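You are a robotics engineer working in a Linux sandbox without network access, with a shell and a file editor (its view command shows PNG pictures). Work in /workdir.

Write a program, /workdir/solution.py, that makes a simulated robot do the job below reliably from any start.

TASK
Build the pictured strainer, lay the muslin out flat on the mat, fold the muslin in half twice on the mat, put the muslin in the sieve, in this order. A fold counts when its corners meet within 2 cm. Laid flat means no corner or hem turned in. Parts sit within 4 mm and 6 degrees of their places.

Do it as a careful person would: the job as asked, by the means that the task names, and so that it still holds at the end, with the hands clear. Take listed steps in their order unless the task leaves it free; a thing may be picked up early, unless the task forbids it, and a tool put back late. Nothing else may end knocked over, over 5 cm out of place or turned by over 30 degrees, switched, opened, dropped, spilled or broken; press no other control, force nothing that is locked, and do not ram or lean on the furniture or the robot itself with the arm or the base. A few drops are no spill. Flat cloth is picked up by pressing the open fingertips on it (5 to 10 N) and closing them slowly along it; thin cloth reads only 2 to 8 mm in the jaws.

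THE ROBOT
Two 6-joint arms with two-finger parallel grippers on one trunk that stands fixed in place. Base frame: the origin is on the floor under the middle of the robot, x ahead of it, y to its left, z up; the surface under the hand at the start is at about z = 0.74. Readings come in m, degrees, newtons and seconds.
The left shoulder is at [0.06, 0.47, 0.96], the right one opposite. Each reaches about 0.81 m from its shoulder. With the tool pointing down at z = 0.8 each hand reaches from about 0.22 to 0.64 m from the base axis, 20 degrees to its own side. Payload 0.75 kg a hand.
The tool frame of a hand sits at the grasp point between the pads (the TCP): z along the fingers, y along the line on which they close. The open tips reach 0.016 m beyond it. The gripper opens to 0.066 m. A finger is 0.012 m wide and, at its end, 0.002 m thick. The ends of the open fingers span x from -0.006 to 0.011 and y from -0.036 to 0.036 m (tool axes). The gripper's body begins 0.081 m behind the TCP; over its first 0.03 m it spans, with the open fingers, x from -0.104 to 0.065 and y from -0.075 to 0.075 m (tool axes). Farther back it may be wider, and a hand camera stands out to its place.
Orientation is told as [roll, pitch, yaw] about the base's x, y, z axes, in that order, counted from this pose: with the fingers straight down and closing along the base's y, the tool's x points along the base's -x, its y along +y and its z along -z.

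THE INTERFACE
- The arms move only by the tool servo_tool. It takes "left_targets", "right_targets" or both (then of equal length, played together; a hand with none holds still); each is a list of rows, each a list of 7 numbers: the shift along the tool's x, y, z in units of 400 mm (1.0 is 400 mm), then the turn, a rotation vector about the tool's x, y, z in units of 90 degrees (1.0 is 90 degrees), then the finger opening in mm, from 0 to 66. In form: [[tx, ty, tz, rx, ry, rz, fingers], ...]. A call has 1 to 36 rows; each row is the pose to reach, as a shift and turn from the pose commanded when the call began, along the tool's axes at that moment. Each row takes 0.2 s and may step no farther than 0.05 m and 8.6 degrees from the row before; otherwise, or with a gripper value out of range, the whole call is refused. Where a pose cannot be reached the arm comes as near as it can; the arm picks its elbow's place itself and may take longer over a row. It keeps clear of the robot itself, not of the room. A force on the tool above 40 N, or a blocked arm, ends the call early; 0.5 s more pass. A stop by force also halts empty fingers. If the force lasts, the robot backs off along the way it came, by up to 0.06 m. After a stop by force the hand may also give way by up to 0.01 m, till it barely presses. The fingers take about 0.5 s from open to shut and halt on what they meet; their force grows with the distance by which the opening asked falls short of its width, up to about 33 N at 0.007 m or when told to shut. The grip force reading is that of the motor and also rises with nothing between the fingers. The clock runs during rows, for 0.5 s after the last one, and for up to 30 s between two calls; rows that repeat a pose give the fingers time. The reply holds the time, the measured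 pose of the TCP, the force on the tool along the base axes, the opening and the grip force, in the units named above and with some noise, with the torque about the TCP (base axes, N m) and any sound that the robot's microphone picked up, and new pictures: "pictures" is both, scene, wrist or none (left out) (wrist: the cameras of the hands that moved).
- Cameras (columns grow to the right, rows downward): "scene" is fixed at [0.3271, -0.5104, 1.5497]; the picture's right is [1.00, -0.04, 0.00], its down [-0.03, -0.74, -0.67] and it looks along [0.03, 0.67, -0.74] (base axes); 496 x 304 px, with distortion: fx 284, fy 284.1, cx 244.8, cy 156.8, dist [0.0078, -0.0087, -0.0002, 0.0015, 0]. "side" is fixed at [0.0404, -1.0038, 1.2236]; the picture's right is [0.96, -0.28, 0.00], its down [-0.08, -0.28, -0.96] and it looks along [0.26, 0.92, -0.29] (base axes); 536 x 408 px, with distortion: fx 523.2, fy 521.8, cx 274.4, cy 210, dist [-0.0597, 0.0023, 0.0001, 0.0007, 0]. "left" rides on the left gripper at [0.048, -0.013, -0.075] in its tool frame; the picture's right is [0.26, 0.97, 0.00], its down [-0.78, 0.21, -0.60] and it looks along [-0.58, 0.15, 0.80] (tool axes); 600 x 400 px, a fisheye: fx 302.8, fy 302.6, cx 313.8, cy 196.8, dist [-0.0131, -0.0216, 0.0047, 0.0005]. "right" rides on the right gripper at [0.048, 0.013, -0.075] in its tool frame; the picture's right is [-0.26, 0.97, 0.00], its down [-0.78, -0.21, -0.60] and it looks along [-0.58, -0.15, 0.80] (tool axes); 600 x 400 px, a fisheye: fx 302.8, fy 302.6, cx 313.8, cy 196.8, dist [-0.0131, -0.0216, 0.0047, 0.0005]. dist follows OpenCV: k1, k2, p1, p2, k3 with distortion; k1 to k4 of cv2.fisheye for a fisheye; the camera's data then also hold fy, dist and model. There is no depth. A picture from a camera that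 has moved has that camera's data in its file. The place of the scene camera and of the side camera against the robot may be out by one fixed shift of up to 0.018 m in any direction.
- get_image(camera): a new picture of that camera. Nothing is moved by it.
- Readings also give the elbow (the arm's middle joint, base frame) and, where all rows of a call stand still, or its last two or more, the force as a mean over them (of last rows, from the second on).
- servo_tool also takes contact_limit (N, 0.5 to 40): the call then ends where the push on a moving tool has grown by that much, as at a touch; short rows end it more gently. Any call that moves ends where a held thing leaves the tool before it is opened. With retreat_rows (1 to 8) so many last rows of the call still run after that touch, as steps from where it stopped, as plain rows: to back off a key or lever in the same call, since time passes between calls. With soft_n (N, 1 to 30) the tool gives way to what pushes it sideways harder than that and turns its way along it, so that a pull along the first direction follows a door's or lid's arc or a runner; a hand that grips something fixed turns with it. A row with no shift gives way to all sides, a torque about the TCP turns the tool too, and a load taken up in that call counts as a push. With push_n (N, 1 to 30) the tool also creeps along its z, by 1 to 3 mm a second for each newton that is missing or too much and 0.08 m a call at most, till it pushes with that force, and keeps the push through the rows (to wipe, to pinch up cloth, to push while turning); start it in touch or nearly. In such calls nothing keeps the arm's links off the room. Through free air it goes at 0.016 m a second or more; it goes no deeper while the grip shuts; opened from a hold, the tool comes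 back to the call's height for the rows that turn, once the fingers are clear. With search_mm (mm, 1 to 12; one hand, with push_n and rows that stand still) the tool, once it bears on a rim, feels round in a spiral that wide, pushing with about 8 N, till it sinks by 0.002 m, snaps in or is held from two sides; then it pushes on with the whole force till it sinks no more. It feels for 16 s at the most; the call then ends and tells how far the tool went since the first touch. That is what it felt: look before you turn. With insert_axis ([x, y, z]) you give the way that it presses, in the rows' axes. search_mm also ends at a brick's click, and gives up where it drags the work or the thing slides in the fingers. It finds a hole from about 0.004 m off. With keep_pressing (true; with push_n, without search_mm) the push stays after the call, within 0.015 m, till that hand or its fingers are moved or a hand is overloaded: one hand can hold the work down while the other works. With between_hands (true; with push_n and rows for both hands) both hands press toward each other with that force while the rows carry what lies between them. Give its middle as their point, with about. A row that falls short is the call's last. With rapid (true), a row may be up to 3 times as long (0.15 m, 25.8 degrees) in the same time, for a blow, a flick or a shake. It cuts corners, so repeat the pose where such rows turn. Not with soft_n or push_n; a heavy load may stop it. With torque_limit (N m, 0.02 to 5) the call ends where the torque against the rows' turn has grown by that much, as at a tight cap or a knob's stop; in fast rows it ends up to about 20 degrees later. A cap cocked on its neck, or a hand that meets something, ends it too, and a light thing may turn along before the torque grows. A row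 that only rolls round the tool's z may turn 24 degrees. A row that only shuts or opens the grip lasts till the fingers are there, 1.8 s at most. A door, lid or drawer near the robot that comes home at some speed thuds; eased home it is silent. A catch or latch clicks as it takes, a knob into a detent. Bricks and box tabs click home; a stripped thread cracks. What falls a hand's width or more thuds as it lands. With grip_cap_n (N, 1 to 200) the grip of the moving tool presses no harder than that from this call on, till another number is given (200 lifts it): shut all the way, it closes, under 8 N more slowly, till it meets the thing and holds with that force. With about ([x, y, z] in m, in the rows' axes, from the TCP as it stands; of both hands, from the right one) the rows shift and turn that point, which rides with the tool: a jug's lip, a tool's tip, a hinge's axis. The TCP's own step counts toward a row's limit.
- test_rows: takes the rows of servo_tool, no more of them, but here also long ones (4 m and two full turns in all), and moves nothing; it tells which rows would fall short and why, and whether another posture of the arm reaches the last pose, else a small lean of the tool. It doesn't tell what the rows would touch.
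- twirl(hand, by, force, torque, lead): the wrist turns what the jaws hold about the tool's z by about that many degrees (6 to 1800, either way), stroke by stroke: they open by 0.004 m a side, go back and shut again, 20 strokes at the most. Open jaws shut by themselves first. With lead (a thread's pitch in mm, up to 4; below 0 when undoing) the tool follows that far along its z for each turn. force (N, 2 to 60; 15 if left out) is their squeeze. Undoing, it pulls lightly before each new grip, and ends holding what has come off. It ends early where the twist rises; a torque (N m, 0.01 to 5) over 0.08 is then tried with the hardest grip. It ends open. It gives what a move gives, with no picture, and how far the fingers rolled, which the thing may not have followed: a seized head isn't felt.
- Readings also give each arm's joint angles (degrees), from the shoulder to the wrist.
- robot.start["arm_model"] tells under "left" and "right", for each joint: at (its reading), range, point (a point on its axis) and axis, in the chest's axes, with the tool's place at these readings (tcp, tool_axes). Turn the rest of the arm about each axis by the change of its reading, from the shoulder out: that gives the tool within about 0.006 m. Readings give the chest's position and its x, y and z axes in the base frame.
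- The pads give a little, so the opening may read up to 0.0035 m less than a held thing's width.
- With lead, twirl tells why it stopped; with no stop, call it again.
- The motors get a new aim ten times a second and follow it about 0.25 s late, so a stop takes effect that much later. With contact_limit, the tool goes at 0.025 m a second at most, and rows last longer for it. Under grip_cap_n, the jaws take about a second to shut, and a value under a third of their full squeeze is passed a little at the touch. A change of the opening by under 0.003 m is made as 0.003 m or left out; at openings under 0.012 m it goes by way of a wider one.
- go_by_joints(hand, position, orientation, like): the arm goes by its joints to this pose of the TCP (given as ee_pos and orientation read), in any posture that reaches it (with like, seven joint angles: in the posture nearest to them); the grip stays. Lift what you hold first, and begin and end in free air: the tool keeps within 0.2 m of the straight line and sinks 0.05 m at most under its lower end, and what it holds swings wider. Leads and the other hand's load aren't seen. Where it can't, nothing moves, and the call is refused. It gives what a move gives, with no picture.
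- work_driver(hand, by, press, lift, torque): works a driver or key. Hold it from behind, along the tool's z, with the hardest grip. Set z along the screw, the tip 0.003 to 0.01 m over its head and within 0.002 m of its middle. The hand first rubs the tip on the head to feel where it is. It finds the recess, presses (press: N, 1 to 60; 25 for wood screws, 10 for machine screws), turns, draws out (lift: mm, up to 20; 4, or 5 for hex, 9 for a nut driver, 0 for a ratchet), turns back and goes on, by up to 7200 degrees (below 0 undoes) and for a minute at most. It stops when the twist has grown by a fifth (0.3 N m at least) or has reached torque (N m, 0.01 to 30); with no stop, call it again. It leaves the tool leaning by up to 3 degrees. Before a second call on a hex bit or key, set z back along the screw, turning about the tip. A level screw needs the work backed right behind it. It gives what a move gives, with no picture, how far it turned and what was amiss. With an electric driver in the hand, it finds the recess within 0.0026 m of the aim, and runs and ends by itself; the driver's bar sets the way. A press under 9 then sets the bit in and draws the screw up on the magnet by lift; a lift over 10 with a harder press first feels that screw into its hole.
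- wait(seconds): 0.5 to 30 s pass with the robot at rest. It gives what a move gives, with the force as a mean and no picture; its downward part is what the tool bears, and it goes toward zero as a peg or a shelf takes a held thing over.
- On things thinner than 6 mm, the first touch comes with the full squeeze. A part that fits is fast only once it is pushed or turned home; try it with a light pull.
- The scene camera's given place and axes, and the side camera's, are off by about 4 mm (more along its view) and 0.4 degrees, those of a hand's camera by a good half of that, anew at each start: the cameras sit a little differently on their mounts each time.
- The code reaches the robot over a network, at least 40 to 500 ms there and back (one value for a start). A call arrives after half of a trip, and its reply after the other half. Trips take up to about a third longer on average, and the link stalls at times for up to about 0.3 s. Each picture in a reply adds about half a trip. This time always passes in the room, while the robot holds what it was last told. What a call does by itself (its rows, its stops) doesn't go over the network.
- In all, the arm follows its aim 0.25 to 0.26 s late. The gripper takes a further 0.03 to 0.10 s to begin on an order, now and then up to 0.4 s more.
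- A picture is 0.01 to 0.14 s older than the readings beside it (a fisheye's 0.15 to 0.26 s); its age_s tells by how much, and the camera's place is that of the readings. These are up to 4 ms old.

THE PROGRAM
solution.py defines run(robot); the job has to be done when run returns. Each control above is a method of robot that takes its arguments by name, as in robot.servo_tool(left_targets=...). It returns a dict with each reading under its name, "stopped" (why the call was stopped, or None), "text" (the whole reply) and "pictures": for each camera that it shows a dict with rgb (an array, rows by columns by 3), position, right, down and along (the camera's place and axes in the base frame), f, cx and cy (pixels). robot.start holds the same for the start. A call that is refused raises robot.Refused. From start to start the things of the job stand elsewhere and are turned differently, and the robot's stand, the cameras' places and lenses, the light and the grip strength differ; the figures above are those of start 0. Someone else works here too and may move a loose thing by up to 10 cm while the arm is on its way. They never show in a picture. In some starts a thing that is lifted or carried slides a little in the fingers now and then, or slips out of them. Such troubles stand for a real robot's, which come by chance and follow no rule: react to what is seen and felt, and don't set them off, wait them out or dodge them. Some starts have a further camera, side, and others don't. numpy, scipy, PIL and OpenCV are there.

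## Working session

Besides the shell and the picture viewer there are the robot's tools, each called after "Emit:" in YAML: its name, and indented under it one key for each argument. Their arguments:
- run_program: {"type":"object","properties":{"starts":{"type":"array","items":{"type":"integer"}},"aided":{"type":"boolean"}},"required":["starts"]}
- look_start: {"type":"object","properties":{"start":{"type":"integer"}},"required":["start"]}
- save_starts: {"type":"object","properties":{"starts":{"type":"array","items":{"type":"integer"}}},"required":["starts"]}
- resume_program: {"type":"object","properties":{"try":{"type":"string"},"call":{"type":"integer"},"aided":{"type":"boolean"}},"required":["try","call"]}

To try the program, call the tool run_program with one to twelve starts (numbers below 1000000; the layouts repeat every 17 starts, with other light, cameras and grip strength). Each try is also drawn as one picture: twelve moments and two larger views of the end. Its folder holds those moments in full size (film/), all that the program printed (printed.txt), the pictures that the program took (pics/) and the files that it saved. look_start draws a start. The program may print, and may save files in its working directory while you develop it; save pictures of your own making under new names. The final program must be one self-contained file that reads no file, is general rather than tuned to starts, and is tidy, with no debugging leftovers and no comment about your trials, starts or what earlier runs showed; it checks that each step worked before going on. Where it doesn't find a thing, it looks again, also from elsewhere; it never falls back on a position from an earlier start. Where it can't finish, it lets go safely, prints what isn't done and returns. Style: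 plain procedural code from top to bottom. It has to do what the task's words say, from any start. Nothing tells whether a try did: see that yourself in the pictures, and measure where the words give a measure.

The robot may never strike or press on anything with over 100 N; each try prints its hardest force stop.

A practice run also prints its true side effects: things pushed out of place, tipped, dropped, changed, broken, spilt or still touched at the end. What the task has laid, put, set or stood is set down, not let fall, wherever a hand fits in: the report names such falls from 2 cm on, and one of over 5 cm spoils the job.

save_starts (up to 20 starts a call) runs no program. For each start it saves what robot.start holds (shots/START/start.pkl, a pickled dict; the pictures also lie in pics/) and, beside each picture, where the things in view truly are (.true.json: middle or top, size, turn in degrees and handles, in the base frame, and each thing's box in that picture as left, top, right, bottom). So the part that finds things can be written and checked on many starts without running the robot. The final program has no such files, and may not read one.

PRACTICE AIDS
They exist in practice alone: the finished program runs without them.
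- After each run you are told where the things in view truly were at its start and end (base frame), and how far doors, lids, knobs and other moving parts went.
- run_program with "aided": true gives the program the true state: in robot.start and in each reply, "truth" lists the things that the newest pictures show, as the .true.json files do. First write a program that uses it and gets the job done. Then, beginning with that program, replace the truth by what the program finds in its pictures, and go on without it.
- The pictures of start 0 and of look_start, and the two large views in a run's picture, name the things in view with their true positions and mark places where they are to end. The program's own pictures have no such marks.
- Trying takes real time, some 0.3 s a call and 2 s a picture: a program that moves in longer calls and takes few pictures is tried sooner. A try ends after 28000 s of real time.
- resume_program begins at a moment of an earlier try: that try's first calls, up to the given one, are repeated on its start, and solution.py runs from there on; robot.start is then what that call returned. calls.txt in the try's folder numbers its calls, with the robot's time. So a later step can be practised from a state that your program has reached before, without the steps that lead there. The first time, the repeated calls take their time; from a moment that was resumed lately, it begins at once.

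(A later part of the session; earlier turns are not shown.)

```bash
cd /workdir && cat src/40_space.py src/45_map.py src/50_things.py
```

```text
# ---------------------------------------------------------------- room to move

TIP = np.array([0.002, 0.0, 0.015])
HAND_BALLS = np.array([[0.003, 0, -0.015, 0.016], [0.003, -0.02, -0.05, 0.024], [0.003, 0.02, -0.05, 0.024],
                       [0, -0.052, -0.088, 0.028], [0, 0, -0.088, 0.03], [0, 0.052, -0.088, 0.028],
                       [0.045, 0, -0.086, 0.024], [-0.05, 0, -0.13, 0.026], [-0.092, 0, -0.122, 0.03],
                       [0, 0, -0.13, 0.042], [0, 0, -0.17, 0.04], [0, 0, -0.2, 0.04]])


def at_tip(R, point):
    """The tool's pose with these axes and its fingertips at the point."""
    return pose(R, np.asarray(point, float) - R @ TIP)


def tip_of(T):
    return apply(T, TIP)


def leaning(yaw, way, lean):
    """Tool axes with the fingers pointing down and, by the angle `lean`, toward the bearing `way`."""
    return rot(heading(way - np.pi / 2) * lean) @ tool_axes(yaw)


def outward(w, hand, point):
    return bearing(np.asarray(point) - w[hand]["points"][1])


def arm_balls(w, hand, T):
    """Balls (x, y, z, radius) that cover the hand at T and its forearm."""
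    shoulder, wrist = w[hand]["points"][1], apply(T, [0, 0, -0.2])
    span = wrist - shoulder
    rise = np.sqrt(max(0.303 ** 2 - span @ span / 4, 0.0))
    elbow = shoulder + span / 2 + rise * unit(UP - unit(span) * unit(span)[2])
    forearm = wrist + np.linspace(0.15, 1.0, 6)[:, None] * (elbow - wrist)
    return np.vstack([np.c_[apply(T, HAND_BALLS[:, :3]), HAND_BALLS[:, 3]], np.c_[forearm, np.full(6, 0.045)]])


def room_left(balls, blocks):
    """The least gap between the balls and upright blocks, each given as (pose of its top, half length, half width)."""
    gaps = [balls[3:, 2] - balls[3:, 3] - TABLE]
    for top, half_x, half_y in blocks:
        local = apply(inv(top), balls[:, :3])
        beyond = np.c_[np.abs(local[:, :2]) - [half_x, half_y], local[:, 2]]
        gaps.append(np.linalg.norm(np.maximum(beyond, 0), axis=1) - balls[:, 3])
    return min(gap.min() for gap in gaps)


def gap_between(a, b):
    return (np.linalg.norm(a[:, None, :3] - b[None, :, :3], axis=2) - a[:, None, 3] - b[None, :, 3]).min()


def fits(w, hand, T, margin=0.012):
    """Whether the arm can hold the tool at T with joints to spare, clear of what stands on the table."""
    if np.linalg.norm(apply(T, [0, 0, -0.2]) - w[hand]["points"][1]) > 0.585:
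        return False
    return room_left(arm_balls(w, hand, T), w["blocks"].values()) > margin and reachable(w[hand], T)


def hold_pose(w, hand, point, yaw, blocks=True):
    """The most upright pose that fits with the fingertips at the point and this yaw, or None."""
    way = outward(w, hand, point)
    for lean in np.radians(np.arange(0, 66, 5)):
        for turn in (0.0, np.pi, 0.8, -0.8, 2.3, -2.3) if 0 < lean < 0.55 else (0.0,):
            T = at_tip(leaning(yaw, way + turn, lean), point)
            if fits(w, hand, T, 0.012 if blocks else -1.0):
                return T
    return None


def watch_pose(w, hand, target, turn, distance, least=0.0, ahead=0.3):
    """A pose that fits, from which the hand's camera looks down on the target as steeply as it can."""
    way = outward(w, hand, target)
    in_tool = w[hand]["mount"][:3, 3] + distance * np.array([-np.sin(ahead), 0.0, np.cos(ahead)])
    for lean in np.arange(least, 1.1, 0.07):
        R = rot(heading(way - np.pi / 2) * lean) @ tool_axes(way + turn, ahead)
        T = pose(R, np.asarray(target, float) - R @ in_tool)
        if fits(w, hand, T, 0.03):
            return T
    return None


def park(w, hand):
    return pose(tool_axes(-SIDES[hand] * 1.3, -0.2), [0.32, SIDES[hand] * 0.33, 1.05])


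def clearance(w, poses):
    """The least gap that the hands, at these poses or where they are, leave to each other and to what stands there."""
    balls = [arm_balls(w, hand, poses[hand] if hand in poses else tool(w, hand)) for hand in HANDS]
    return min(gap_between(*balls), *(room_left(own, w["blocks"].values()) for own in balls))


def tightest(w, starts, route):
    paths, still = lay_path(w, starts, route, 0.04), {hand: tool(w, hand) for hand in HANDS}
    return min(clearance(w, {**still, **dict(zip(paths, poses))}) for poses in zip(*paths.values()))


def travel(w, goals, then=None, **options):
    """Take the hands to their goals through free air, by a detour if the straight way is too tight."""
    regain_aims(w, goals)
    starts = {hand: tool(w, hand) for hand in goals}
    enough, routes = min(0.02, clearance(w, goals) - 0.002, clearance(w, starts) - 0.002), []
    for aside, up in ((0, 0), (0.04, 0), (0, 0.06), (0.08, 0), (0.06, 0.08), (0.12, 0.04), (0, 0.16), (0.12, 0.16)):
        route = {hand: [shifted(T, [0, SIDES[hand] * aside, up]) for T in (starts[hand], goal) if aside or up] + [goal]
                 for hand, goal in goals.items()}
        routes.append((tightest(w, starts, route), route))
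        if routes[-1][0] >= enough:
            break
    route = max(routes, key=lambda pair: pair[0])[1]
    if max(r[0] for r in routes) < enough: print("TIGHT", max(r[0] for r in routes))  # DEV
    return move_hands(w, {hand: route[hand] + (then[hand] if then else []) for hand in goals}, **{"step": 0.042, **options})


def learn_touch(w, hand, height, doubt=0.0007):
    """Update the filter with the fingertips being at this height."""
    def tip_height(state):
        return tip_of(tool(w, hand, state=state))[2]

    J = np.array([tip_height(w["state"] + 1e-6 * d) - tip_height(w["state"]) for d in np.eye(len(w["state"]))]) / 1e-6
    gain = w["doubt"] @ J / (J @ w["doubt"] @ J + doubt ** 2)
    print("touch", hand, (tip_height(w["state"]) - height) * 1e3, np.sqrt(J @ w["doubt"] @ J) * 1e3)  # DEV
    w["state"] = w["state"] + gain * (height - tip_height(w["state"]))
    w["doubt"] = w["doubt"] - np.outer(gain, J @ w["doubt"])


def press(w, force, openings):
    """Bear down with this force where the tools are, while each hand's fingers take its openings."""
    aims = within_row_limits(w, {hand: [pressing_aim(w[hand], w[hand]["q"], force)] * len(own) for hand, own in openings.items()})
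    return play(w, aims, {hand: [own[0]] * (len(aims[hand]) - len(own)) + own for hand, own in openings.items()})


def watch(w, poses):
    """Go to these poses with open fingers and take a view from each."""
    if not travel(w, poses, grip=OPEN, pictures="wrist"):
        rise(w, poses, 0.06)
        travel(w, poses, grip=OPEN, pictures="wrist")
    pictures = w["reply"]["pictures"]
    return [make_view(w, hand, pictures[hand]) if hand in pictures else look(w, hand) for hand in poses]


def rise(w, hands, height, **options):
    return move_hands(w, {hand: [raised(tool(w, hand), height)] for hand in hands}, **options)


def touch_down(w, poses):
    """Lower the tools to these poses, and on by small steps until something holds them back."""
    goals = {hand: raised(T, -0.003) for hand, T in poses.items()}
    for _ in range(8):
        move_hands(w, {hand: [T] for hand, T in goals.items()}, step=0.005)
        print("down", *[(h, round(miss_of(w, h, T, TIP)[2] * 1e3, 1), w[h]["force"][2]) for h, T in goals.items()])  # DEV
        goals = {hand: raised(T, -0.004) for hand, T in goals.items() if miss_of(w, hand, T, TIP)[2] < 0.002}
        if not goals:
            break


def feel_height(w, spots, height):
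    """Touch a bare surface of known height with the shut fingertips, to learn where these are."""
    travel(w, {hand: raised(T, 0.07) for hand, T in spots.items()}, {hand: [raised(T, 0.018)] for hand, T in spots.items()},
           grip=0.0, learn=True)
    touch_down(w, {hand: raised(T, 0.009) for hand, T in spots.items()})
    press(w, 6.0, dict.fromkeys(spots, [0.0] * 2))
    for hand in spots:
        learn_touch(w, hand, height)
    rise(w, spots, 0.07)


# ---------------------------------------------------------------- the table from above
# A map is an array over the table: its rows run along x and its columns along y.

CELL = 0.0015
MAP_START, MAP_END = np.array([0.18, -0.48]), np.array([0.78, 0.86])
MAP_XY = np.stack(np.meshgrid(*map(np.arange, MAP_START, MAP_END, [CELL, CELL]), indexing="ij"), -1)


def overhead(view, z):
    """The view's colours laid on the map at height z, and which cells it sees."""
    coarse = MAP_START + CELL * (np.stack(np.indices(-(-np.array(MAP_XY.shape[:2]) // 4)), -1) * 4 + 1.5)
    local = apply(inv(view["camera"]), np.dstack([coarse, np.full(coarse.shape[:2], z)]))
    uv = cv2.resize(project(view, local), None, fx=4, fy=4)[:MAP_XY.shape[0], :MAP_XY.shape[1]]
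    near = np.linalg.norm(MAP_XY - view["camera"][:2, 3], axis=2) < 2.0 * (view["camera"][2, 3] - z)
    return sample(view["smooth"], uv), (sample(view["free"], uv, cv2.INTER_NEAREST) > 0) & near


def covered(T, half_x, half_y):
    """The cells inside a rectangle."""
    local = (MAP_XY - T[:2, 3]) @ T[:2, :2]
    return (np.abs(local[..., 0]) < half_x) & (np.abs(local[..., 1]) < half_y)


def tidy(mask, opening=2, closing=2):
    mask = cv2.morphologyEx(mask.astype(np.uint8), cv2.MORPH_OPEN, disc(opening))
    return cv2.morphologyEx(mask, cv2.MORPH_CLOSE, disc(closing))


def patches(mask):
    """The outlines of a map's patches, counter-clockwise and in metres, largest first, each with its area."""
    found = []
    for contour in cv2.findContours(mask.astype(np.uint8), cv2.RETR_EXTERNAL, cv2.CHAIN_APPROX_NONE)[0]:
        points = MAP_START + CELL * contour[:, 0, ::-1]
        area = cv2.contourArea(points.astype(np.float32), True)
        found.append((abs(area), points if area > 0 else points[::-1]))
    return sorted(found, key=lambda patch: -patch[0])


def without_surroundings(w, view, above=TABLE, spared=None):
    """A copy of the view with the other arm masked, and what stands higher than `above`."""
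    view = dict(view, free=view["free"].copy(), camera=camera_pose(w, view))
    to_camera = inv(view["camera"])
    for *middle, radius in view["other arm"]:
        hide(view, apply(to_camera, middle + 1.4 * radius * np.vstack([np.eye(3), -np.eye(3)])))
    for name, (top, half_x, half_y) in w["blocks"].items():
        if name != spared and top[2, 3] > above:
            corners = [[x, y, z] for x in (-half_x, half_x) for y in (-half_y, half_y) for z in (0, above - top[2, 3])]
            hide(view, apply(to_camera @ top, corners))
    return view


# ---------------------------------------------------------------- the rigid things
# A thing's frame lies in the middle of its top; the hopper's on its plate, a post's on its upper shoulder.

MAT_TOP, MAT_HALF = 0.744, 0.15
HOLES = np.array([[x, y, 0.0] for x in (-0.106, 0.106) for y in (-0.06, 0.06)])
POSTS = ["post %d" % k for k in range(1, 5)]


def mat_shape(eye):
    return silhouette(rectangle(MAT_HALF, MAT_HALF, 0, BLUER, 0.01), 0.004, eye)


def base_shape(eye):
    return np.vstack([silhouette(rectangle(0.122, 0.085, 0, BLUER), 0.016, eye)]
                     + [circle(hole, 0.0065, BRIGHTER, 10) for hole in HOLES])


def dish_shape(_):
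    return np.vstack([circle([0, 0, 0], 0.039, unit(np.array([-1, -1, 0.3])), 48), circle([0, 0, 0], 0.036, BRIGHTER, 48)])


def can_shape(_):
    return np.vstack([circle([0, 0, 0], radius, ANY, 40) for radius in (0.028, 0.025)])


def post_shape(eye):
    shoulder, foot = circle([0, 0, 0], 0.009, -BRIGHTER, 24), circle([0, 0, -0.1], 0.009, ANY, 24)
    tip = circle([0, 0, 0.011], 0.0043, ANY, 16)
    return np.vstack([flanks(0.009, -0.098, -0.002, eye, ANY), flanks(0.006, 0.002, 0.009, eye, ANY, 0.002),
                      shoulder[facing(shoulder, eye)], foot[facing(foot, eye)], tip[~facing(tip, eye)]])


def hopper_shape(eye):
    plate = silhouette(rectangle(0.12, 0.096, 0, ANY), 0.002, eye)
    return np.vstack([plate[np.abs(plate[:, 0]) > 0.056]] + [circle(hole, 0.007, ANY, 12) for hole in HOLES])


def sieve_shape(eye):
    inner = rectangle(0.079, 0.079, 0, GREENER)
    return np.vstack([silhouette(rectangle(0.088, 0.088, 0, -GREENER), 0.034, eye), inner[facing(inner, eye)]])


def described(shape, half, top, above, below, period, tint, leeway, rim=1.0):
    """A thing's outline and half sizes, where its frame lies at the start, how far it reaches above and below that,
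    after what turn it looks the same (0 if round), its tint with the leeway, and how wide a rim shows that tint."""
    return {"shape": shape, "half": half, "top": top, "above": above, "below": below, "period": period,
            "tint": np.array(tint), "leeway": np.array(leeway), "rim": rim}


THINGS = {
    "mat": described(mat_shape, (MAT_HALF, MAT_HALF), MAT_TOP, 0, 0.004, np.pi / 2, (0.19, -0.08, -0.55), (0.14, 0.12, 0.4)),
    "base": described(base_shape, (0.122, 0.085), 0.756, 0, 0.016, np.pi, (0.46, -0.3, -0.22), (0.17, 0.16, 0.45)),
    "dish": described(dish_shape, (0.039, 0.039), 0.772, 0, 0.024, 0, (0.38, -1.05, 0.0), (0.25, 0.5, 0.7)),
    "can": described(can_shape, (0.028, 0.028), 0.8, 0, 0.052, 0, (0.21, -0.12, -0.1), (0.11, 0.11, 0.7)),
    "hopper": described(hopper_shape, (0.12, 0.096), 0.806, 0.01, 0.054, np.pi, (0.21, -0.11, 0.15), (0.11, 0.11, 0.5)),
    "sieve": described(sieve_shape, (0.088, 0.088), 0.774, 0, 0.034, np.pi / 2, (-0.23, -0.38, -0.3), (0.25, 0.25, 0.9), 0.009),
    **dict.fromkeys(POSTS, described(post_shape, (0.009, 0.009), 0.86, 0.011, 0.111, 0, (0.38, -0.45, -0.1), (0.2, 0.3, 0.7)))}


def tints(colour):
    """Log ratios of red and of blue to green, and the log of green."""
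    logs = np.log(colour + 6.0)
    return np.stack([logs[..., 0] - logs[..., 1], logs[..., 2] - logs[..., 1], logs[..., 1]], -1)


def likeness(view, colour, thing):
    """From 0 to 1, how much colours in a view are like a thing's; tints count from that of the table."""
    if "table" not in view:
        table, seen = overhead(view, TABLE)
        own = tints(table[seen][::5]) if seen.any() else np.zeros((1, 3))
        blueness = own[:, 1] - own[:, 0]
        view["table"] = np.median(own[blueness >= np.percentile(blueness, 95) - 0.12], 0)
    off = (tints(colour) - view["table"] - thing["tint"]) / thing["leeway"]
    return 1 / (1 + (off ** 2).sum(-1) ** 3)


def stencil(thing, yaw, step):
    """Weights that sum to 1 over what shows the thing's tint, and to -1 over a band round it."""
    half = np.array(thing["half"])
    count = int((np.linalg.norm(half) + 0.014) / step)
    local = (np.stack(np.indices((2 * count + 1,) * 2), -1) - count) * step @ rot(UP * yaw)[:2, :2]
    beyond = (np.abs(local) - half).max(2) if thing["period"] else np.linalg.norm(local, axis=2) - half[0]
    inside, band = (beyond < 0) & (beyond > -thing["rim"]), (beyond > 0) & (beyond < 0.014)
    return (inside / inside.sum() - band / band.sum()).astype(np.float32)


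def match_tint(view, thing, z):
    """The poses at height z where the view shows a patch most like the thing, best first."""
    colour, seen = overhead(view, z)
    evidence = ((likeness(view, colour, thing) - 0.5) * seen)[::2, ::2].astype(np.float32)
    yaws = np.arange(0, max(thing["period"], 0.01), 0.07)
    scores = np.array([cv2.filter2D(evidence, -1, stencil(thing, yaw, 2 * CELL), borderType=cv2.BORDER_CONSTANT) for yaw in yaws])
    view["_scores"] = []  # DEV
    return [upright(*xy, z, yaws[scores[:, row, column].argmax()])
            for xy, row, column in peaks(scores.max(0), MAP_XY[::2, ::2], 0.25, 0.04, 2, view["_scores"])]


def peaks(scores, places, least, apart, count, log=[]):
    """The places of the highest scores, with their rows and columns."""
    scores, found = scores.copy(), []
    while len(found) < count and scores.max() > least:
        row, column = np.unravel_index(scores.argmax(), scores.shape)
        log.append(round(float(scores.max()), 2))  # DEV
        found.append((places[row, column], row, column))
        scores[np.linalg.norm(places - places[row, column], axis=2) < apart] = -1
    return found


def match_posts(views, z):
    """The poses where these views agree best on an upright post with its shoulder at height z."""
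    places, total, count = MAP_XY[:, MAP_XY.shape[1] // 2:], 0.0, 0.0
    for view in views:
        for depth in (-0.034, -0.024, 0.002, 0.008, 0.02, 0.04, 0.06, 0.08, 0.095, 0.118):
            axis = np.dstack([places, np.full(places.shape[:2], z - depth)])
            middle = pixels(view, axis)
            side = pixels(view, axis + 0.009 * unit(np.cross(UP, axis - view["camera"][:3, 3]))) - middle
            colours = [sample(view["smooth"], middle + share * side) for share in (-1.4, -0.6, 0.6, 1.4)]
            edges = [np.minimum(np.linalg.norm(colours[k] - colours[k + 1], axis=2) / 30, 1) for k in (0, 2)]
            wooden = np.minimum(*(likeness(view, colour, THINGS[POSTS[0]]) for colour in colours[1:3]))
            free = sample(view["free"], middle, cv2.INTER_NEAREST)
            total = total + (1.0 if 0 < depth < 0.1 else -1.0) * free * wooden * np.sqrt(edges[0] * edges[1])
            count = count + 0.7 * free
    views[0]["_scores"], views[0]["_map"] = [], total / (count + 7.0)  # DEV
    return [upright(*xy, z) for xy, _, _ in peaks(total / (count + 7.0), places, 0.2, 0.025, 7, views[0]["_scores"])]
```

```bash
cd /workdir && cat src/52_find.py src/55_build.py t10.py
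```

```text
# ---------------------------------------------------------------- finding the rigid things

SURVEY = [((0.35, 0.40), 0.0), ((0.36, 0.64), 1.0), ((0.53, 0.62), 0.0), ((0.50, 0.56), -1.1), ((0.50, 0.40), 0.9),
          ((0.42, 0.10), 0.9), ((0.42, 0.12), -1.2)]
FARTHER = [((0.52, 0.70), 1.0), ((0.32, 0.74), -0.8), ((0.60, 0.45), 0.0), ((0.30, 0.50), 2.2), ((0.50, 0.22), 0.0)]
LANDMARKS = ("base", "hopper", "sieve", "mat")


def note_block(w, name):
    thing = THINGS[name]
    if name != "mat":
        w["blocks"][name] = (raised(place_of(w, name), thing["above"]), *thing["half"])


def spot(w, view, name, seen_at=None, **limits):
    """Look for a thing where it is expected in the view; give the fit if it was there."""
    thing = THINGS[name]
    clear = without_surroundings(w, view, place_of(w, name)[2, 3] + thing["above"] + 0.003, name)
    fit = observe(w, clear, name, thing["shape"], seen_at, **limits)
    view["camera"] = clear["camera"]
    if fit:
        note_block(w, name)
    return fit


def view_of(w, target, turn, distance=0.32, ahead=0.62, hand="left"):
    """Take a view of the target from the nearest of these turns that the arm can do."""
    for own in sorted(np.arange(-2.4, 2.5, 0.3), key=lambda own: abs(own - turn)):
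        T = watch_pose(w, hand, target, own, distance, ahead=ahead)
        if T is not None:
            return watch(w, {hand: T})[0]
    return look(w, hand)


def learn_from_landmarks(w, view):
    """Find the large things by their tints and fit them, which also calibrates the arm."""
    for name in LANDMARKS:
        thing = THINGS[name]
        matches = match_tint(without_surroundings(w, view, np.inf), thing, thing["top"])
        known = name in w["found"]
        if matches and not known:
            assume(w, name, matches[0], 0.05, 0.001 if name == "hopper" else 0.0004, 0.2)
        if matches:
            place = place_of(w, name)
            rough = upright(*matches[0][:3, 3], yaw_of(place) + wrap(yaw_of(matches[0]) - yaw_of(place), thing["period"]))
            if spot(w, view, name, rough, hits=25 if name == "mat" else 50):
                w["found"].add(name)
                continue
        if known and len(w["found"]) > 2 and np.trace(w["doubt"][:6, :6]) < 0.03 ** 2:
            spot(w, view, name)


def locate(w, name, views, z, height_doubt):
    """Search these views for a thing at about height z, and take the place that they confirm best; tell whether any did."""
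    thing = THINGS[name]
    for view in views:
        view["camera"] = camera_pose(w, view)
    others = [w["blocks"][other][0][:2, 3] for other in POSTS if name in POSTS and other != name and other in w["blocks"]]

    def taken(T):
        return any(np.linalg.norm(T[:2, 3] - xy) < 0.02 for xy in others)

    if name in POSTS:
        guesses = [T for T in match_posts(views, z) if not taken(T)][:5]
    else:
        guesses = [T for view in views for T in match_tint(view, thing, z)]
    assume(w, name, upright(0, 0, z))
    before, best = (w["state"], w["doubt"]), (0.0, None)
    w["quiet"] = True  # DEV
    for T in guesses:
        w["state"], w["doubt"] = before[0].copy(), before[1].copy()
        assume(w, name, T, 0.005, height_doubt, 0.05)
        fits_seen = [fit for view in views if (fit := spot(w, view, name, share=0.68))]
        merit = sum(fit["hits"] * fit["share"] ** 2 for fit in fits_seen) * (len(fits_seen) > 1 and not taken(place_of(w, name)))
        best = max(best, (merit, (w["state"], w["doubt"])), key=lambda option: option[0])
    w["quiet"] = False  # DEV
    w["state"], w["doubt"] = best[1] or before
    print("locate", name, len(guesses), round(best[0]), w["state"][w["slots"][name]:][:4])  # DEV
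    w["blocks"].pop(name, None)
    if best[0] > 0:
        w["found"].add(name)
        note_block(w, name)
    return best[0] > 0


def survey(w):
    """Look over the table until the arm is calibrated and every rigid thing is found."""
    w["blocks"]["unknown"], w["found"], views = (upright(0.6, 0.4, 0.88), 0.4, 0.6), set(), []
    travel(w, {"right": park(w, "right")})
    for (x, y), turn in SURVEY + FARTHER:
        views.append(view_of(w, [x, y, 0.78], turn))
        unknown = w["blocks"].pop("unknown")
        learn_from_landmarks(w, views[-1])
        if len(views) >= len(SURVEY):
            for name in (name for name in THINGS if name not in w["found"]):
                locate(w, name, views, THINGS[name]["top"], 0.001)
            if len(w["found"]) == len(THINGS):
                w["blocks"]["stand"] = (raised(place_of(w, "hopper"), -0.002), 0.11, 0.095)
                return
        w["blocks"]["unknown"] = unknown
    raise GiveUp("cannot find: " + ", ".join(sorted(set(THINGS) - w["found"])))


def find_again(w, name):
    """Find a thing that is not where it was: look round its last place first, then all over the table."""
    last, thing, views = place_of(w, name), THINGS[name], []
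    w["blocks"][name] = (raised(last, thing["above"]), *np.add(thing["half"], 0.08))
    z = min(last[2, 3], thing["top"]) if name not in w["placed"] else last[2, 3]
    for (x, y), turn in [((last[:3, 3] + 0.06 * heading(2.1 * k))[:2], turn) for k, turn in enumerate((0.7, -0.7, 1.8))] + SURVEY + FARTHER:
        views.append(view_of(w, [x, y, z - thing["below"] / 2], turn))
        if len(views) > 1 and locate(w, name, views[-4:], z, 0.0004 if name in ("base", "mat") else 0.008):
            return
        w["blocks"][name] = (raised(last, thing["above"]), *np.add(thing["half"], 0.08))
    raise GiveUp("cannot find the %s again" % name)


# ---------------------------------------------------------------- building the strainer

HELD_DOUBT = spread([0.0015, 0.001, 0.003], np.radians([3.0, 3.0, 1.5]))


def grasps_of(w, name):
    """The left tool's poses that grip a part where it stands, each with its lean."""
    place = place_of(w, name)
    if name in POSTS:
        way = outward(w, "left", place[:3, 3])
        return [(pose(R, place[:3, 3] - UP * 0.011 - R @ [0.003, 0, 0]), lean) for lean in (0.0, 0.12, 0.24, 0.36)
                for R in (tool_axes(way + turn, -lean) for turn in np.arange(-1.2, 1.3, 0.3))]
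    radius, depth, count = {"dish": (0.0375, 0.013, 12), "can": (0.0265, 0.018, 12), "hopper": (0.0925, -0.0008, 4),
                            "sieve": (0.0835, 0.02, 4)}[name]
    return [(at_tip(tool_axes(angle + flip), place[:3, 3] + radius * heading(angle) - UP * depth), 0.0)
            for angle in yaw_of(place) + np.arange(count) * 2 * np.pi / count for flip in (-np.pi / 2, np.pi / 2)]


def open_for(name):
    return 38.0 if name in POSTS else 26.0 if name in ("dish", "can", "hopper") else 30.0


def finger_room(w, T, opening):
    """The least gap between the open fingers and what stands there."""
    tips = [[0.003, side * (opening / 2000 + out), z, radius] for side in (-1, 1)
            for out, z, radius in ((0.0, 0.008, 0.008), (0.004, -0.01, 0.013), (0.008, -0.035, 0.018))]
    return room_left(np.c_[apply(T, np.array(tips)[:, :3]), np.array(tips)[:, 3]], w["blocks"].values())


def seat_of(w, job, turn):
    """Where a part belongs, turned by this much."""
    return place_of(w, job["on"]) @ upright(*job["at"], turn)


def choose_grasp(w, job):
    """The grip (the tool's pose in the part's frame) and the turn of the seat that suit both ends of the way."""
    name, options = job["part"], []
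    place, period = place_of(w, name), THINGS[name]["period"]
    unturned = wrap(yaw_of(place) - yaw_of(place_of(w, job["on"])))
    for T, lean in grasps_of(w, name):
        if not (fits(w, "left", T, 0.002) and fits(w, "left", raised(T, 0.035), 0.002)):
            continue
        for turn in np.arange(-np.pi, np.pi, period) if period else unturned + np.array([0.0, 0.7, -0.7]):
            goal = seat_of(w, job, turn) @ inv(place) @ T
            ends = [split_turn(w["left"], end)[2] - outward(w, "left", end[:3, 3]) for end in (T, goal)]
            if fits(w, "left", goal, 0.002) and fits(w, "left", raised(goal, 0.04), 0.002):
                room = min(finger_room(w, T, open_for(name)), room_left(arm_balls(w, "left", T), w["blocks"].values()), 0.02)
                near = max(0.26 - np.linalg.norm(goal[:2, 3] - w["left"]["points"][1][:2]), 0)
                options.append((4 * lean - 60 * room + 8 * near + 0.1 * (ends[0] ** 2 + ends[1] ** 2) + abs(wrap(turn - unturned))
                                + 2 * (abs(ends[1] - ends[0]) > 2) + w["chance"].uniform(0, 0.1), inv(place) @ T, turn))
    if not options:
        raise GiveUp("no way to grip the " + name)
    return min(options, key=lambda option: option[0])[1:]


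def last_view(w):
    pictures = w["reply"]["pictures"]
    return make_view(w, "left", pictures["left"]) if "left" in pictures else look(w, "left")


def take(w, name, grip):
    """Grip a part; give its pose in the tool's frame, or None if it was not there."""
    over = raised(place_of(w, name) @ grip, 0.03 + max(THINGS[name]["above"] - tip_of(grip)[2] - 0.015, 0))
    start = tool(w, "left")
    height = max(start[2, 3], over[2, 3] + 0.03)
    travel(w, {"left": within_reach(w["left"], raised(over, min(height - over[2, 3], 0.06)))}, {"left": [over]},
           grip=open_for(name), learn=True, pictures="wrist")
    loosen(w, name, 0.001, 0.005)
    if not spot(w, last_view(w), name, share=0.55):
        return None
    w["blocks"].pop(name)
    goal = place_of(w, name) @ grip
    move(w, "left", raised(goal, over[2, 3] - goal[2, 3] - 0.012), goal, step=0.012, learn=True)
    settle(w, "left", goal, 0.0012, TIP, 2)
    print("at grasp", miss_of(w, "left", goal, TIP) * 1e3, w["left"]["force"])  # DEV
    held = inv(tool(w, "left")) @ place_of(w, name)
    if np.linalg.norm(miss_of(w, "left", goal, TIP)) < 0.005:
        set_grips(w, ["left"], 0.0)
        print("gripped", w["left"]["opening"], w["reply"]["left_grasp_force"])  # DEV
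        if holds(w, name):
            return held
    release(w, name)
    return None


def holds(w, name):
    """Whether the opening is what the part's wall or shaft gives."""
    width = 0.018 if name in POSTS else 0.009 if name == "sieve" else 0.003
    return max(width - 0.0045, 0.0005) < w["left"]["opening"] < width + 0.004


def release(w, name):
    """Open the fingers and lift them clear."""
    T = tool(w, "left")
    set_grips(w, ["left"], min(open_for(name), 1000 * w["left"]["opening"] + 16))
    for _ in range(3):
        if move(w, "left", raised(T, 0.03), within_reach(w["left"], raised(T, 0.06)), step=0.02):
            break
    regain_aims(w, ["left"])


def pose_in_hand(w, view, name, guess):
    """Fit the held part's pose in the tool's frame, trying slides and tilts if it is not as guessed; or None."""
    shape, to_camera = THINGS[name]["shape"], inv(mount(w, "left"))
    slips = [np.zeros(6)] + [np.r_[0, 0, slide, np.radians([about_x, about_y, 0])] for slide in (0.0, 0.006, 0.012)
                             for about_x, about_y in ((0, 0), (5, 0), (-5, 0), (11, 0), (-11, 0), (0, 6), (0, -6), (0, 13), (0, -13))]
    best = {"share": 0.0, "hits": 0}
    for slip in slips:
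        held = pose(p=TIP / 2) @ from6(slip) @ pose(p=-TIP / 2) @ guess
        G = np.stack([to6(inv(held) @ from6(d * 1e-6) @ held) / 1e-6 for d in np.eye(6)], 1)
        doubt = G @ HELD_DOUBT @ G.T
        fit = fit_outline(view, to_camera @ held, shape, doubt, reaches_for(view, to_camera @ held, doubt, shape))
        best = max(best, fit, key=lambda own: own["share"] * own["hits"])
        if best["share"] > 0.8:
            break
    print("in hand", name, best["hits"], round(best["share"], 2), slip, *([] if best["hits"] == 0 else [(to6(inv(to_camera) @ best["pose"] @ inv(guess)) * [1e3, 1e3, 1e3, 57.3, 57.3, 57.3]).round(1)]), w["left"]["opening"])  # DEV
    return inv(to_camera) @ best["pose"] if best["share"] > 0.5 and best["hits"] > 15 else None


def beyond_block(block, points):
    """How far points lie outside a block, seen from above."""
    top, half_x, half_y = block
    return np.linalg.norm(np.maximum(np.abs(apply(inv(top), points)[..., :2]) - [half_x, half_y], 0), axis=-1)


def footprint(name, place, step=0.01):
    return apply(place, rectangle(*THINGS[name]["half"], 0, ANY, step)[:, :3])


def way_over(w, name, start, seat):
    """The part's poses that lift it clear of the others and bring it over its seat."""
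    thing = THINGS[name]
    lifted = raised(start, 0.07 if name == "hopper" else 0.025)
    taller = [block for block in w["blocks"].values() if block[0][2, 3] > lifted[2, 3] - thing["below"]]
    asides = [shifted(lifted, 0.02 * (k > 0) * heading(k * np.pi / 4)) for k in range(9)]
    aside = max(asides, key=lambda T: min([0.02] + [beyond_block(block, footprint(name, T)).min() for block in taller]))
    swept = np.vstack([footprint(name, between(aside, seat, share)) for share in np.linspace(0, 1, 25)])
    tops = [block[0][2, 3] for block in w["blocks"].values() if beyond_block(block, swept).min() < 0.02]
    height = max(max(tops + [TABLE]) + 0.016 + thing["below"], lifted[2, 3], seat[2, 3] + 0.025)
    return [lifted, raised(aside, min(0.01, height - aside[2, 3])), *(raised(T, height - T[2, 3]) for T in (aside, seat))]


def hide_held(w, view, name, held):
    thing = THINGS[name]
    plan = rectangle(*thing["half"], 0, ANY, 0.04)[:, :3] if thing["period"] else circle([0, 0, 0], thing["half"][0], ANY, 10)[:, :3]
    corners = [[x, y, 0] for x in (-thing["half"][0], thing["half"][0]) for y in (-thing["half"][1], thing["half"][1])]
    plan = np.array(corners) if thing["period"] else 1.05 * plan
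    lowest = plan * (0.1 if name == "hopper" else 1) - UP * thing["below"]
    hide(view, apply(inv(mount(w, "left")) @ held, np.vstack([plan + UP * thing["above"], lowest])))


def aim_afresh(w, job, held):
    """From the last picture, measure the part in the hand and what it goes on; give its pose, or None if it is gone."""
    view, name = last_view(w), job["part"]
    fitted = pose_in_hand(w, view, name, held)
    if fitted is None and not holds(w, name):
        return None
    held = held if fitted is None else fitted
    hide_held(w, view, name, held)
    loosen(w, job["on"], 0.001, 0.003)
    job["seen"] = bool(spot(w, view, job["on"], share=0.55, hits=20))
    return held


def lower_in(w, job, goal, foot):
    """Lower the part from just above its seat until it rests; give how much too high it stays."""
    entry = raised(goal, job["depth"] + 0.003)
    move(w, "left", entry, step=0.006, learn=True)
    settle(w, "left", entry, 0.0006, foot)
    print("at entry", miss_of(w, "left", entry, foot) * 1e3, w["left"]["force"])  # DEV
    for height in (job["depth"] / 2 - 0.001, -0.003):
        move(w, "left", raised(goal, height), step=0.003)
        print("lowered", round(height * 1e3), miss_of(w, "left", goal, foot) * 1e3, w["left"]["force"])  # DEV
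        if miss_of(w, "left", goal, foot)[2] > height + 0.0035:
            break
    return miss_of(w, "left", goal, foot)[2]


def bring(w, job, held, turn):
    """Carry the held part to its seat and set it down; tell whether it stayed in the hand all the way."""
    name = job["part"]
    start = tool(w, "left") @ held
    route = [within_reach(w["left"], T @ inv(held)) for T in way_over(w, name, start, seat_of(w, job, turn))]
    for leg, step in ((route[:1], 0.01), (route[1:], 0.03)):
        for _ in range(3):
            if move(w, "left", *leg, step=step, pictures="wrist" if step > 0.02 else "none") or not holds(w, name):
                break
            regain_aims(w, ["left"])
            leg = leg[-2:]
        if not holds(w, name):
            return False
    part_state(w, name, "over", held)  # DEV
    held = aim_afresh(w, job, held)
    if held is None:
        return False
    part_state(w, name, "measured", held)  # DEV
    for attempt in range(5):
        goal = seat_of(w, job, turn) @ inv(held)
        move(w, "left", raised(goal, job["depth"] + 0.009), step=0.015, learn=True, pictures="wrist")
        held = aim_afresh(w, job, held)
        if held is None:
            return False
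        part_state(w, name, "near", held)  # DEV
        goal = shifted(seat_of(w, job, turn) @ inv(held), 0.0012 * (attempt > 1) * heading(2.1 * attempt))
        foot = apply(held, [0, 0, -0.1 if name in POSTS else 0])
        if lower_in(w, job, goal, foot) < max(job["depth"] / 2, 0.003):
            break
        regain_aims(w, ["left"])
    assume(w, name, upright(*(tool(w, "left") @ held)[:3, 3], yaw_of(seat_of(w, job, turn))), 0.002, 0.003, 0.02)
    release(w, name)
    return True


def sits(w, job):
    """Whether a picture shows the part in its seat."""
    name, thing = job["part"], THINGS[job["part"]]
    note_block(w, name)
    middle = place_of(w, "base")[:3, 3] + UP * (place_of(w, name)[2, 3] - THINGS["base"]["top"] - 0.02)
    turn = split_turn(w["left"], tool(w, "left"))[2] - outward(w, "left", middle)
    for own in ([turn] if thing["period"] else [None, turn]) + [turn - np.sign(turn) * 1.2]:
        view = look(w, "left") if own is None else view_of(w, middle, own, 0.3 if thing["period"] else 0.24, 0.5)
        loosen(w, job["on"], 0.001, 0.003)
        spot(w, view, job["on"], share=0.55)
        if spot(w, view, name):
            off = inv(seat_of(w, job, 0.0)) @ place_of(w, name)
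            print("off seat", name, off[:3, 3] * 1e3, np.degrees(wrap(yaw_of(off), thing["period"] or 7)))  # DEV
            part_state(w, name, "set")  # DEV
            return (np.linalg.norm(off[:2, 3]) < 0.0032 and abs(off[2, 3]) < 0.003
                    and (not thing["period"] or abs(wrap(yaw_of(off), thing["period"])) < 0.07))
    find_again(w, name)
    return False


def fit_part(w, job):
    """Pick a part up, set it in its seat and check it, several times if need be."""
    name = job["part"]
    for _ in range(5):
        w["blocks"].pop(name, None)
        grip, turn = choose_grasp(w, job)
        note_block(w, name)
        print("PART", name, np.degrees(turn).round(), np.degrees(split_turn(w["left"], place_of(w, name) @ grip)).round(), grip[:3, 3])  # DEV
        held = take(w, name, grip)
        if held is None or not bring(w, job, held, turn):
            rise(w, ["left"], 0.04)
            find_again(w, name)
        elif w["placed"].add(name) or sits(w, job):
            return
    raise GiveUp("the %s does not sit in its place" % name)


def build_strainer(w):
    """Fit the parts in the leaflet's order; a job tells the part, what it goes on and where, and how deep it sinks in."""
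    w["placed"] = set()
    fit_part(w, {"part": "dish", "on": "base", "at": (0, 0, 0.018), "depth": 0.006})
    fit_part(w, {"part": "can", "on": "base", "at": (0, 0, 0.049), "depth": 0.0})
    posts = sorted(POSTS, key=lambda name: place_of(w, name)[0, 3])
    holes = sorted(HOLES, key=lambda hole: apply(place_of(w, "base"), hole)[:2] @ [1.0, 0.1])
    for name, hole in zip(posts, holes):
        fit_part(w, {"part": name, "on": "base", "at": hole + UP * 0.1, "depth": 0.011})
    fit_part(w, {"part": "hopper", "on": "base", "at": (0, 0, 0.102), "depth": 0.011})
    fit_part(w, {"part": "sieve", "on": "hopper", "at": (0, 0, 0.034), "depth": 0.01})

def run(robot):
    w = new_world(robot); w["chance"] = np.random.default_rng(0); w["true_base"] = truth(w, "strainer base")[0]
    regain_aims(w, HANDS)
    survey(w)
    for n in THINGS: part_state(w, n, "surveyed")
    feel_height(w, {"left": hold_pose(w, "left", apply(lay_frame(w), [-.03, .1, 0]), yaw_of(lay_frame(w)))}, MAT_TOP)
    checkpoint(w, "surveyed")
    build_strainer(w)
_fit_part = fit_part
def fit_part(w, job):
    checkpoint(w, job["part"]); _fit_part(w, job)
```

```bash
cd /workdir && cat src/60_cloth.py src/63_pinch.py
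```

```text
# ---------------------------------------------------------------- seeing the muslin

SIDE = 0.24


def cloth_cells(w, view):
    """Which cells show muslin in this view, and which can be judged at all."""
    colour, seen = overhead(without_surroundings(w, view), MAT_TOP + 0.001)
    mat = place_of(w, "mat")
    on_mat, off_mat = covered(mat, MAT_HALF - 0.005, MAT_HALF - 0.005), ~covered(mat, MAT_HALF + 0.005, MAT_HALF + 0.005)
    red, blueness = colour[..., 0], colour[..., 2] - colour[..., 0]
    if (seen & off_mat).sum() < 200:
        blue, table_red = 60.0, 180.0
    else:
        blue = np.percentile(blueness[seen & off_mat], 65)
        table_red = np.median(red[seen & off_mat & (blueness > 0.6 * blue)])
    dark = table_red / 1.36
    if (seen & on_mat).sum() > 2000:
        dark = min(np.percentile(red[seen & on_mat], 15) * 1.05, dark * 1.15)
    white = np.percentile(red[seen], 99.5) if seen.any() else 255.0
    pale = blueness < 0.42 * blue
    bright = red > dark + max(0.4 * (white - dark), 0.2 * dark)
    cloth = np.where(on_mat, bright, pale & np.where(off_mat, red > 0.6 * dark, bright))
    arm = cv2.dilate((red < 0.6 * dark).astype(np.uint8), disc(2)) > 0
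    beside = MAP_XY[..., 1] < w["cloth_limit"]
    return cloth, seen & ~arm & beside & (on_mat | (table_red < 232) & (MAP_XY[..., 0] > TABLE_EDGE))


def find_cloth(w, views):
    """The muslin's outline as all these views agree on it, or None."""
    votes = [cloth_cells(w, view) for view in views]
    judged = np.any([seen for _, seen in votes], 0)
    mask = tidy(np.all([cloth | ~seen for cloth, seen in votes], 0) & judged)
    for area, points in patches(mask):
        cells = tuple(np.round((points - MAP_START) / CELL).astype(int).T)
        cut = cv2.dilate(np.pad(~judged, 1, constant_values=True).astype(np.uint8), disc(3))[1:-1, 1:-1][cells] > 0
        if 0.08 < area / SIDE ** 2 < 1.25 and cut.mean() < 0.45 and np.ptp(points, axis=0).max() < 1.6 * SIDE:
            return {"outline": evenly(points), "share": area / SIDE ** 2, "cut": points[cut],
                    "middle": np.r_[middle_of(points), MAT_TOP]}
    return None


def middle_of(points):
    moments = cv2.moments(points.astype(np.float32))
    return np.array([moments["m10"], moments["m01"]]) / moments["m00"]


def evenly(points, step=0.002):
    """A closed outline, smoothed and cut into equal steps."""
    points = sum(np.roll(points, k, 0) for k in (-1, 0, 1)) / 3
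    closed = np.vstack([points, points[:1]])
    length = np.r_[0, np.cumsum(np.linalg.norm(np.diff(closed, axis=0), axis=1))]
    return np.stack([np.interp(np.arange(0, length[-1], step), length, closed[:, k]) for k in (0, 1)], 1)


def fit_line(points):
    """A point on the best line, its direction along the points' order, and their scatter about it."""
    middle = points.mean(0)
    _, sizes, axes = np.linalg.svd(points - middle, full_matrices=False)
    return middle, axes[0] * np.sign(axes[0] @ (points[-1] - points[0])), sizes[1] / np.sqrt(len(points))


def cross2(a, b):
    return a[..., 0] * b[..., 1] - a[..., 1] * b[..., 0]


def jutting_points(cloth):
    """The places where the outline juts out, each with the way into the cloth and how much it is like a true corner."""
    outline, found = cloth["outline"], []
    before, after = unit(outline - np.roll(outline, 9, 0)), unit(np.roll(outline, -9, 0) - outline)
    turn = np.arctan2(cross2(before, after), (before * after).sum(1))
    for k in np.flatnonzero((turn > 0.45) & (turn >= np.max([np.roll(turn, k) for k in range(-9, 10)], 0))):
        if len(cloth["cut"]) and np.linalg.norm(cloth["cut"] - outline[k], axis=1).min() < 0.008:
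            continue
        _, first, rough_first = fit_line(np.roll(outline, -k, 0)[-20:-2])
        _, second, rough_second = fit_line(np.roll(outline, -k, 0)[3:21])
        angle = np.arctan2(cross2(first, second), first @ second)
        likeness = np.exp(-((angle - np.pi / 2) / 0.4) ** 2 - (max(rough_first, rough_second) / 0.003) ** 2
                          - (max(angle - turn[k], 0) / 0.5) ** 2)
        found.append({"point": np.r_[outline[k], MAT_TOP], "inward": bearing(after[k] - before[k] + second - first),
                      "turn": turn[k], "likeness": likeness, "index": k})
    return found


def four_sides(cloth):
    """The corners of the four-sided figure that fits the outline best, counter-clockwise, and the outline's worst miss."""
    outline = cloth["outline"]
    corners = cv2.boxPoints(cv2.minAreaRect(outline.astype(np.float32))).astype(float)
    corners = corners if cross2(corners[1] - corners[0], corners[2] - corners[1]) > 0 else corners[::-1]
    for _ in range(2):
        sides = np.roll(corners, -1, 0) - corners
        depth = cross2(unit(sides), outline[:, None] - corners)
        along = ((outline[:, None] - corners) * sides).sum(2) / (sides ** 2).sum(1)
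        lines = []
        for k in range(4):
            own = (np.abs(depth).argmin(1) == k) & (np.abs(along[:, k] - 0.5) < 0.4)
            if own.sum() < 8:
                return corners, 1.0
            lines.append(fit_line(outline[own][np.argsort(along[own, k])])[:2])
        corners = np.array([a + u * cross2(b - a, v) / cross2(u, v) for (a, u), (b, v) in zip(lines[-1:] + lines, lines)])
    depth = cross2(unit(np.roll(corners, -1, 0) - corners), outline[:, None] - corners)
    missing = np.linalg.norm(outline[:, None] - corners, axis=2).min(0)
    return corners, max(np.abs(depth.min(1)).max(), 0.7 * missing.max())


def corner_gaps(cloth):
    """The corners of the whole square that fits the outline best, and how far the outline falls short of each."""
    corners = four_sides(cloth)[0]
    spokes = ((corners - corners.mean(0)) @ [1, 1j] * (-1j) ** np.arange(4)).sum()
    ideal = (SIDE + 0.002) / np.sqrt(2) * spokes / abs(spokes) * 1j ** np.arange(4)
    ideal = corners.mean(0) + np.c_[ideal.real, ideal.imag]
    return ideal, np.array([max(-depth_in(cloth, corner), 0.0) for corner in ideal])


def side_lengths(corners):
    return np.linalg.norm(np.roll(corners, -1, 0) - corners, axis=1)


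def depth_in(cloth, point):
    """How far a point lies inside the muslin's outline."""
    return cv2.pointPolygonTest(1000 * cloth["outline"].astype(np.float32), (1000 * point[0], 1000 * point[1]), True) / 1000


def on_mat_by(w, point):
    """How far a point lies inside the mat's edge."""
    return MAT_HALF - np.abs(apply(inv(place_of(w, "mat")), [point[0], point[1], MAT_TOP])[:2]).max()


def look_at_cloth(w, target):
    """Find the muslin near the target, with both cameras if both hands reach there."""
    views = []
    loosen(w, "mat", 0.004, 0.025)
    for turn, distance in ((1.75, 0.42), (0.2, 0.38), (-1.0, 0.38)):
        poses = {hand: watch_pose(w, hand, target, -SIDES[hand] * turn, distance, 0.42 if turn > 1 else 0.0) for hand in HANDS}
        if turn < 1 or target[1] < -0.15 or poses["left"] is None:
            poses["left"] = park(w, "left")
        if poses["right"] is None:
            poses["right"] = park(w, "right")
        new = watch(w, poses)
        for view in new:
            observe(w, view, "mat", mat_shape)
        views += new
        cloth = find_cloth(w, views)
        if cloth is not None and len(cloth["cut"]) < 8:
            break
        if cloth is not None:
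            target = cloth["middle"]
    return cloth


# ---------------------------------------------------------------- pinching the muslin
# A style tells where the outer and the inner finger start and where they meet, counted inward from the muslin's edge.
# A scoop sweeps the outer finger along the mat against the inner one, and takes all layers by a short tab;
# a ridge has both fingers on the cloth, and gathers its top layer alone.

SCOOP, WIDE_SCOOP, RIDGE = (-0.007, 0.021, 0.021), (-0.009, 0.028, 0.028), (0.006, 0.048, 0.027)
PINCH_PUSH, HEM_INSET = 6.0, 0.008


def level_pose(w, hand, spot, yaw):
    """The most upright pose that fits with both fingertips level on the spot at this yaw, and its cost; or None."""
    for pitch in sorted(np.radians(np.arange(-50, 51, 5)), key=abs):
        T = raised(at_tip(tool_axes(yaw, pitch), spot), 0.006 * abs(np.sin(pitch)))
        if fits(w, hand, T, 0.008) and fits(w, hand, raised(T, 0.04), 0.008):
            return (pitch / 0.6) ** 2 + 0.1 * wrap(yaw - outward(w, hand, spot)) ** 2, T
    return None


def closing_pose(grasp, opening):
    """The tool's pose at this opening (mm). A scoop leans over as it closes, which keeps the outer finger down."""
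    outer, inner, meet = grasp["style"]
    wide, way = opening_for(grasp), grasp["way"]
    roll = np.interp(opening, [13.0, wide], [grasp["lean"], min(grasp["lean"], 0.08)])
    R = rot(np.cross(way, UP) * roll) @ grasp["axes"]
    outer_tip = grasp["edge"] + (meet + (outer - meet) * opening / wide) * way + UP * 0.002 * np.sin(roll)
    return at_tip(R, outer_tip + np.sign(R[:, 1] @ way) * R[:, 1] * opening / 2000)


def with_poses(grasp):
    return dict(grasp, pose=closing_pose(grasp, opening_for(grasp)), held=closing_pose(grasp, 0.0))


def grasps_at(w, hand, edge, way, style):
    """The ways for a hand to pinch in this style from the edge point inward along `way`."""
    outer, inner, _ = style
    spot = edge + (outer + inner) / 2 * way
    spot[2] = (MAT_TOP if on_mat_by(w, edge + inner * way) > 0 else TABLE) + 0.001
    level = (on_mat_by(w, edge + outer * way) > 0) == (spot[2] > MAT_TOP)
    found = []
    for cost, T in filter(None, (level_pose(w, hand, spot, bearing(way) + flip) for flip in (-np.pi / 2, np.pi / 2))):
        for lean in (0.0,) if outer > 0 else (0.3, 0.22, 0.14, 0.06) if level else (0.03,):
            grasp = with_poses({"axes": T[:3, :3], "edge": np.r_[edge[:2], tip_of(T)[2] - 0.001], "way": way,
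                                "style": style, "lean": lean, "cost": cost + (outer < 0) * 3 * (0.3 - lean)})
            if fits(w, hand, grasp["held"], 0.006) and fits(w, hand, raised(grasp["held"], 0.025), 0.006):
                found.append(grasp)
                break
    return found


def on_one_level(w, edge, way, style):
    """Whether the mat's edge leaves the fingers free to close in this style."""
    outer, inner = (on_mat_by(w, edge + far * way) for far in style[:2])
    return max(outer, inner) < -0.006 or inner > 0.006 and outer > (0.001 if style[0] > 0 else -0.016)


def edge_grasps(w, hand, cloth, point, way, style):
    """The ways for a hand to pinch the muslin's edge near a point, closing along `way`."""
    for aside in sorted(np.arange(-0.024, 0.025, 0.002), key=abs):
        track = [point + aside * np.cross(UP, way) + far * way for far in np.arange(-0.01, 0.02, 0.001)]
        edge = next((spot for spot in track if depth_in(cloth, spot) > 0.0005), None)
        if edge is None or depth_in(cloth, edge + style[1] * way) < HEM_INSET:
            continue
        for extra, own in enumerate([style] + [tuple(np.add(RIDGE, deeper)) for deeper in np.arange(0.0, 0.035, 0.006)]):
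            if on_one_level(w, edge, way, own):
                return [dict(grasp, cost=grasp["cost"] + 20 * abs(aside) + 0.6 * extra + (extra > 0))
                        for grasp in grasps_at(w, hand, edge, way, own)]
        break
    return []


def widened(grasp):
    """The grasp to try where this one came up empty."""
    outer, inner, meet = grasp["style"]
    return with_poses(dict(grasp, style=WIDE_SCOOP if outer < 0 else (outer - 0.007, inner + 0.007, meet)))


def opening_for(grasp):
    return 1000 * (grasp["style"][1] - grasp["style"][0])


def holds_cloth(w, hand):
    return w[hand]["opening"] > 0.0008


def close_on_cloth(w, grasps):
    """Press the open fingertips down, close them slowly, and lift a little."""
    touch_down(w, {hand: grasp["pose"] for hand, grasp in grasps.items()})
    press(w, PINCH_PUSH, {hand: [opening_for(grasp)] for hand, grasp in grasps.items()})
    for h, g in grasps.items(): print('pressed', h, g["style"], miss_of(w, h, g["pose"], TIP) * 1e3, w[h]['force'], np.degrees(split_turn(w[h], g["pose"])).round())  # DEV
    goals, grips, forces = {}, {}, {}
    for hand, grasp in grasps.items():
        grips[hand] = [*np.linspace(opening_for(grasp), 13.0, 7)[1:], 13.0, 13.0, 0.0, 0.0, 0.0]
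        sunk = miss_of(w, hand, grasp["pose"], TIP)[2]
        goals[hand] = [raised(closing_pose(grasp, grip), sunk) for grip in grips[hand][:8] + [4.0, 0.0]]
        forces[hand] = PINCH_PUSH * (0.6 * (grasp["lean"] > 0.1) * grasp["way"] - UP)
    if not move_hands(w, goals, step=0.03, grip={hand: own + [0.0] * 2 for hand, own in grips.items()}, forces=forces):
        press(w, PINCH_PUSH, dict.fromkeys(grasps, [0.0] * 2))
    for h, g in grasps.items(): print('shut', h, w[h]['opening'], miss_of(w, h, g["held"], TIP) * 1e3, w[h]['force'])  # DEV
    for _ in range(3):
        if move_hands(w, {hand: [raised(grasp["held"], 0.025)] for hand, grasp in grasps.items()}, step=0.012, grip=0.0):
            break
    print('lifted', [w[h]['opening'] for h in grasps])  # DEV
    regain_aims(w, grasps)


def come_over(w, poses, grips):
    """Bring these hands down to just above their poses, with the other one out of the way."""
    for hand in HANDS:
        if hand not in poses and np.linalg.norm(miss_of(w, hand, park(w, hand))) > 0.03:
            travel(w, {hand: park(w, hand)})
    travel(w, {hand: raised(T, 0.08) for hand, T in poses.items()}, {hand: [raised(T, 0.014)] for hand, T in poses.items()},
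           grip=grips, learn=True)


def pinch(w, grasps):
    """Take the muslin with these grasps, widening those that come up empty; tell whether all hands hold it."""
    come_over(w, {hand: grasp["pose"] for hand, grasp in grasps.items()},
              {hand: [opening_for(grasp)] for hand, grasp in grasps.items()})
    close_on_cloth(w, grasps)
    empty = {hand: widened(grasp) for hand, grasp in grasps.items() if not holds_cloth(w, hand)}
    if empty and clearance(w, {hand: grasp["pose"] for hand, grasp in empty.items()}) > 0:
        grasps.update(empty)
        move_hands(w, {hand: [raised(grasp["pose"], 0.016)] for hand, grasp in empty.items()},
                   grip={hand: [opening_for(grasp)] for hand, grasp in empty.items()})
        close_on_cloth(w, empty)
    if all(holds_cloth(w, hand) for hand in grasps):
        return True
    move_hands(w, {hand: [raised(grasp["held"], 0.003)] for hand, grasp in grasps.items()}, step=0.012)
    let_go(w, {hand: -grasp["way"] for hand, grasp in grasps.items()})
    return False


def carry(w, routes, step):
    """Take the muslin along the routes; if it slips, go on with what is still held. Tell whether it all arrived."""
    if not move_hands(w, routes, step=step) and any(holds_cloth(w, hand) for hand in routes):
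        regain_aims(w, routes)
        move_hands(w, {hand: route[-1:] for hand, route in routes.items()}, step=step)
    return all(holds_cloth(w, hand) for hand in routes)


def let_go(w, aways, stroke=0.03, force=0.0, poses=None):
    """Open the fingers and stroke them off the muslin, each hand its own way, so that the tab it held lies down."""
    poses = poses or {hand: tool(w, hand) for hand in aways}
    set_grips(w, aways, 16.0)
    ends = {}
    for hand, away in aways.items():
        steps = [shifted(poses[hand], share * stroke * away) for share in (1.0, 0.75, 0.5, 0.25, 0.0)]
        ends[hand] = next((T for T in steps if fits(w, hand, T, 0.002)), steps[-1])
    for goals, options in (({hand: [T] for hand, T in ends.items()}, {"step": 0.008, "forces": dict.fromkeys(ends, -force * UP)}),
                           ({hand: [raised(T, 0.07)] for hand, T in ends.items()}, {})):
        for _ in range(3):
            if move_hands(w, goals, grip=16.0, **options):
                break
        print("stroked", *[(h, miss_of(w, h, goals[h][0], TIP) * 1e3, w[h]["force"]) for h in goals]) if options else 0  # DEV
```

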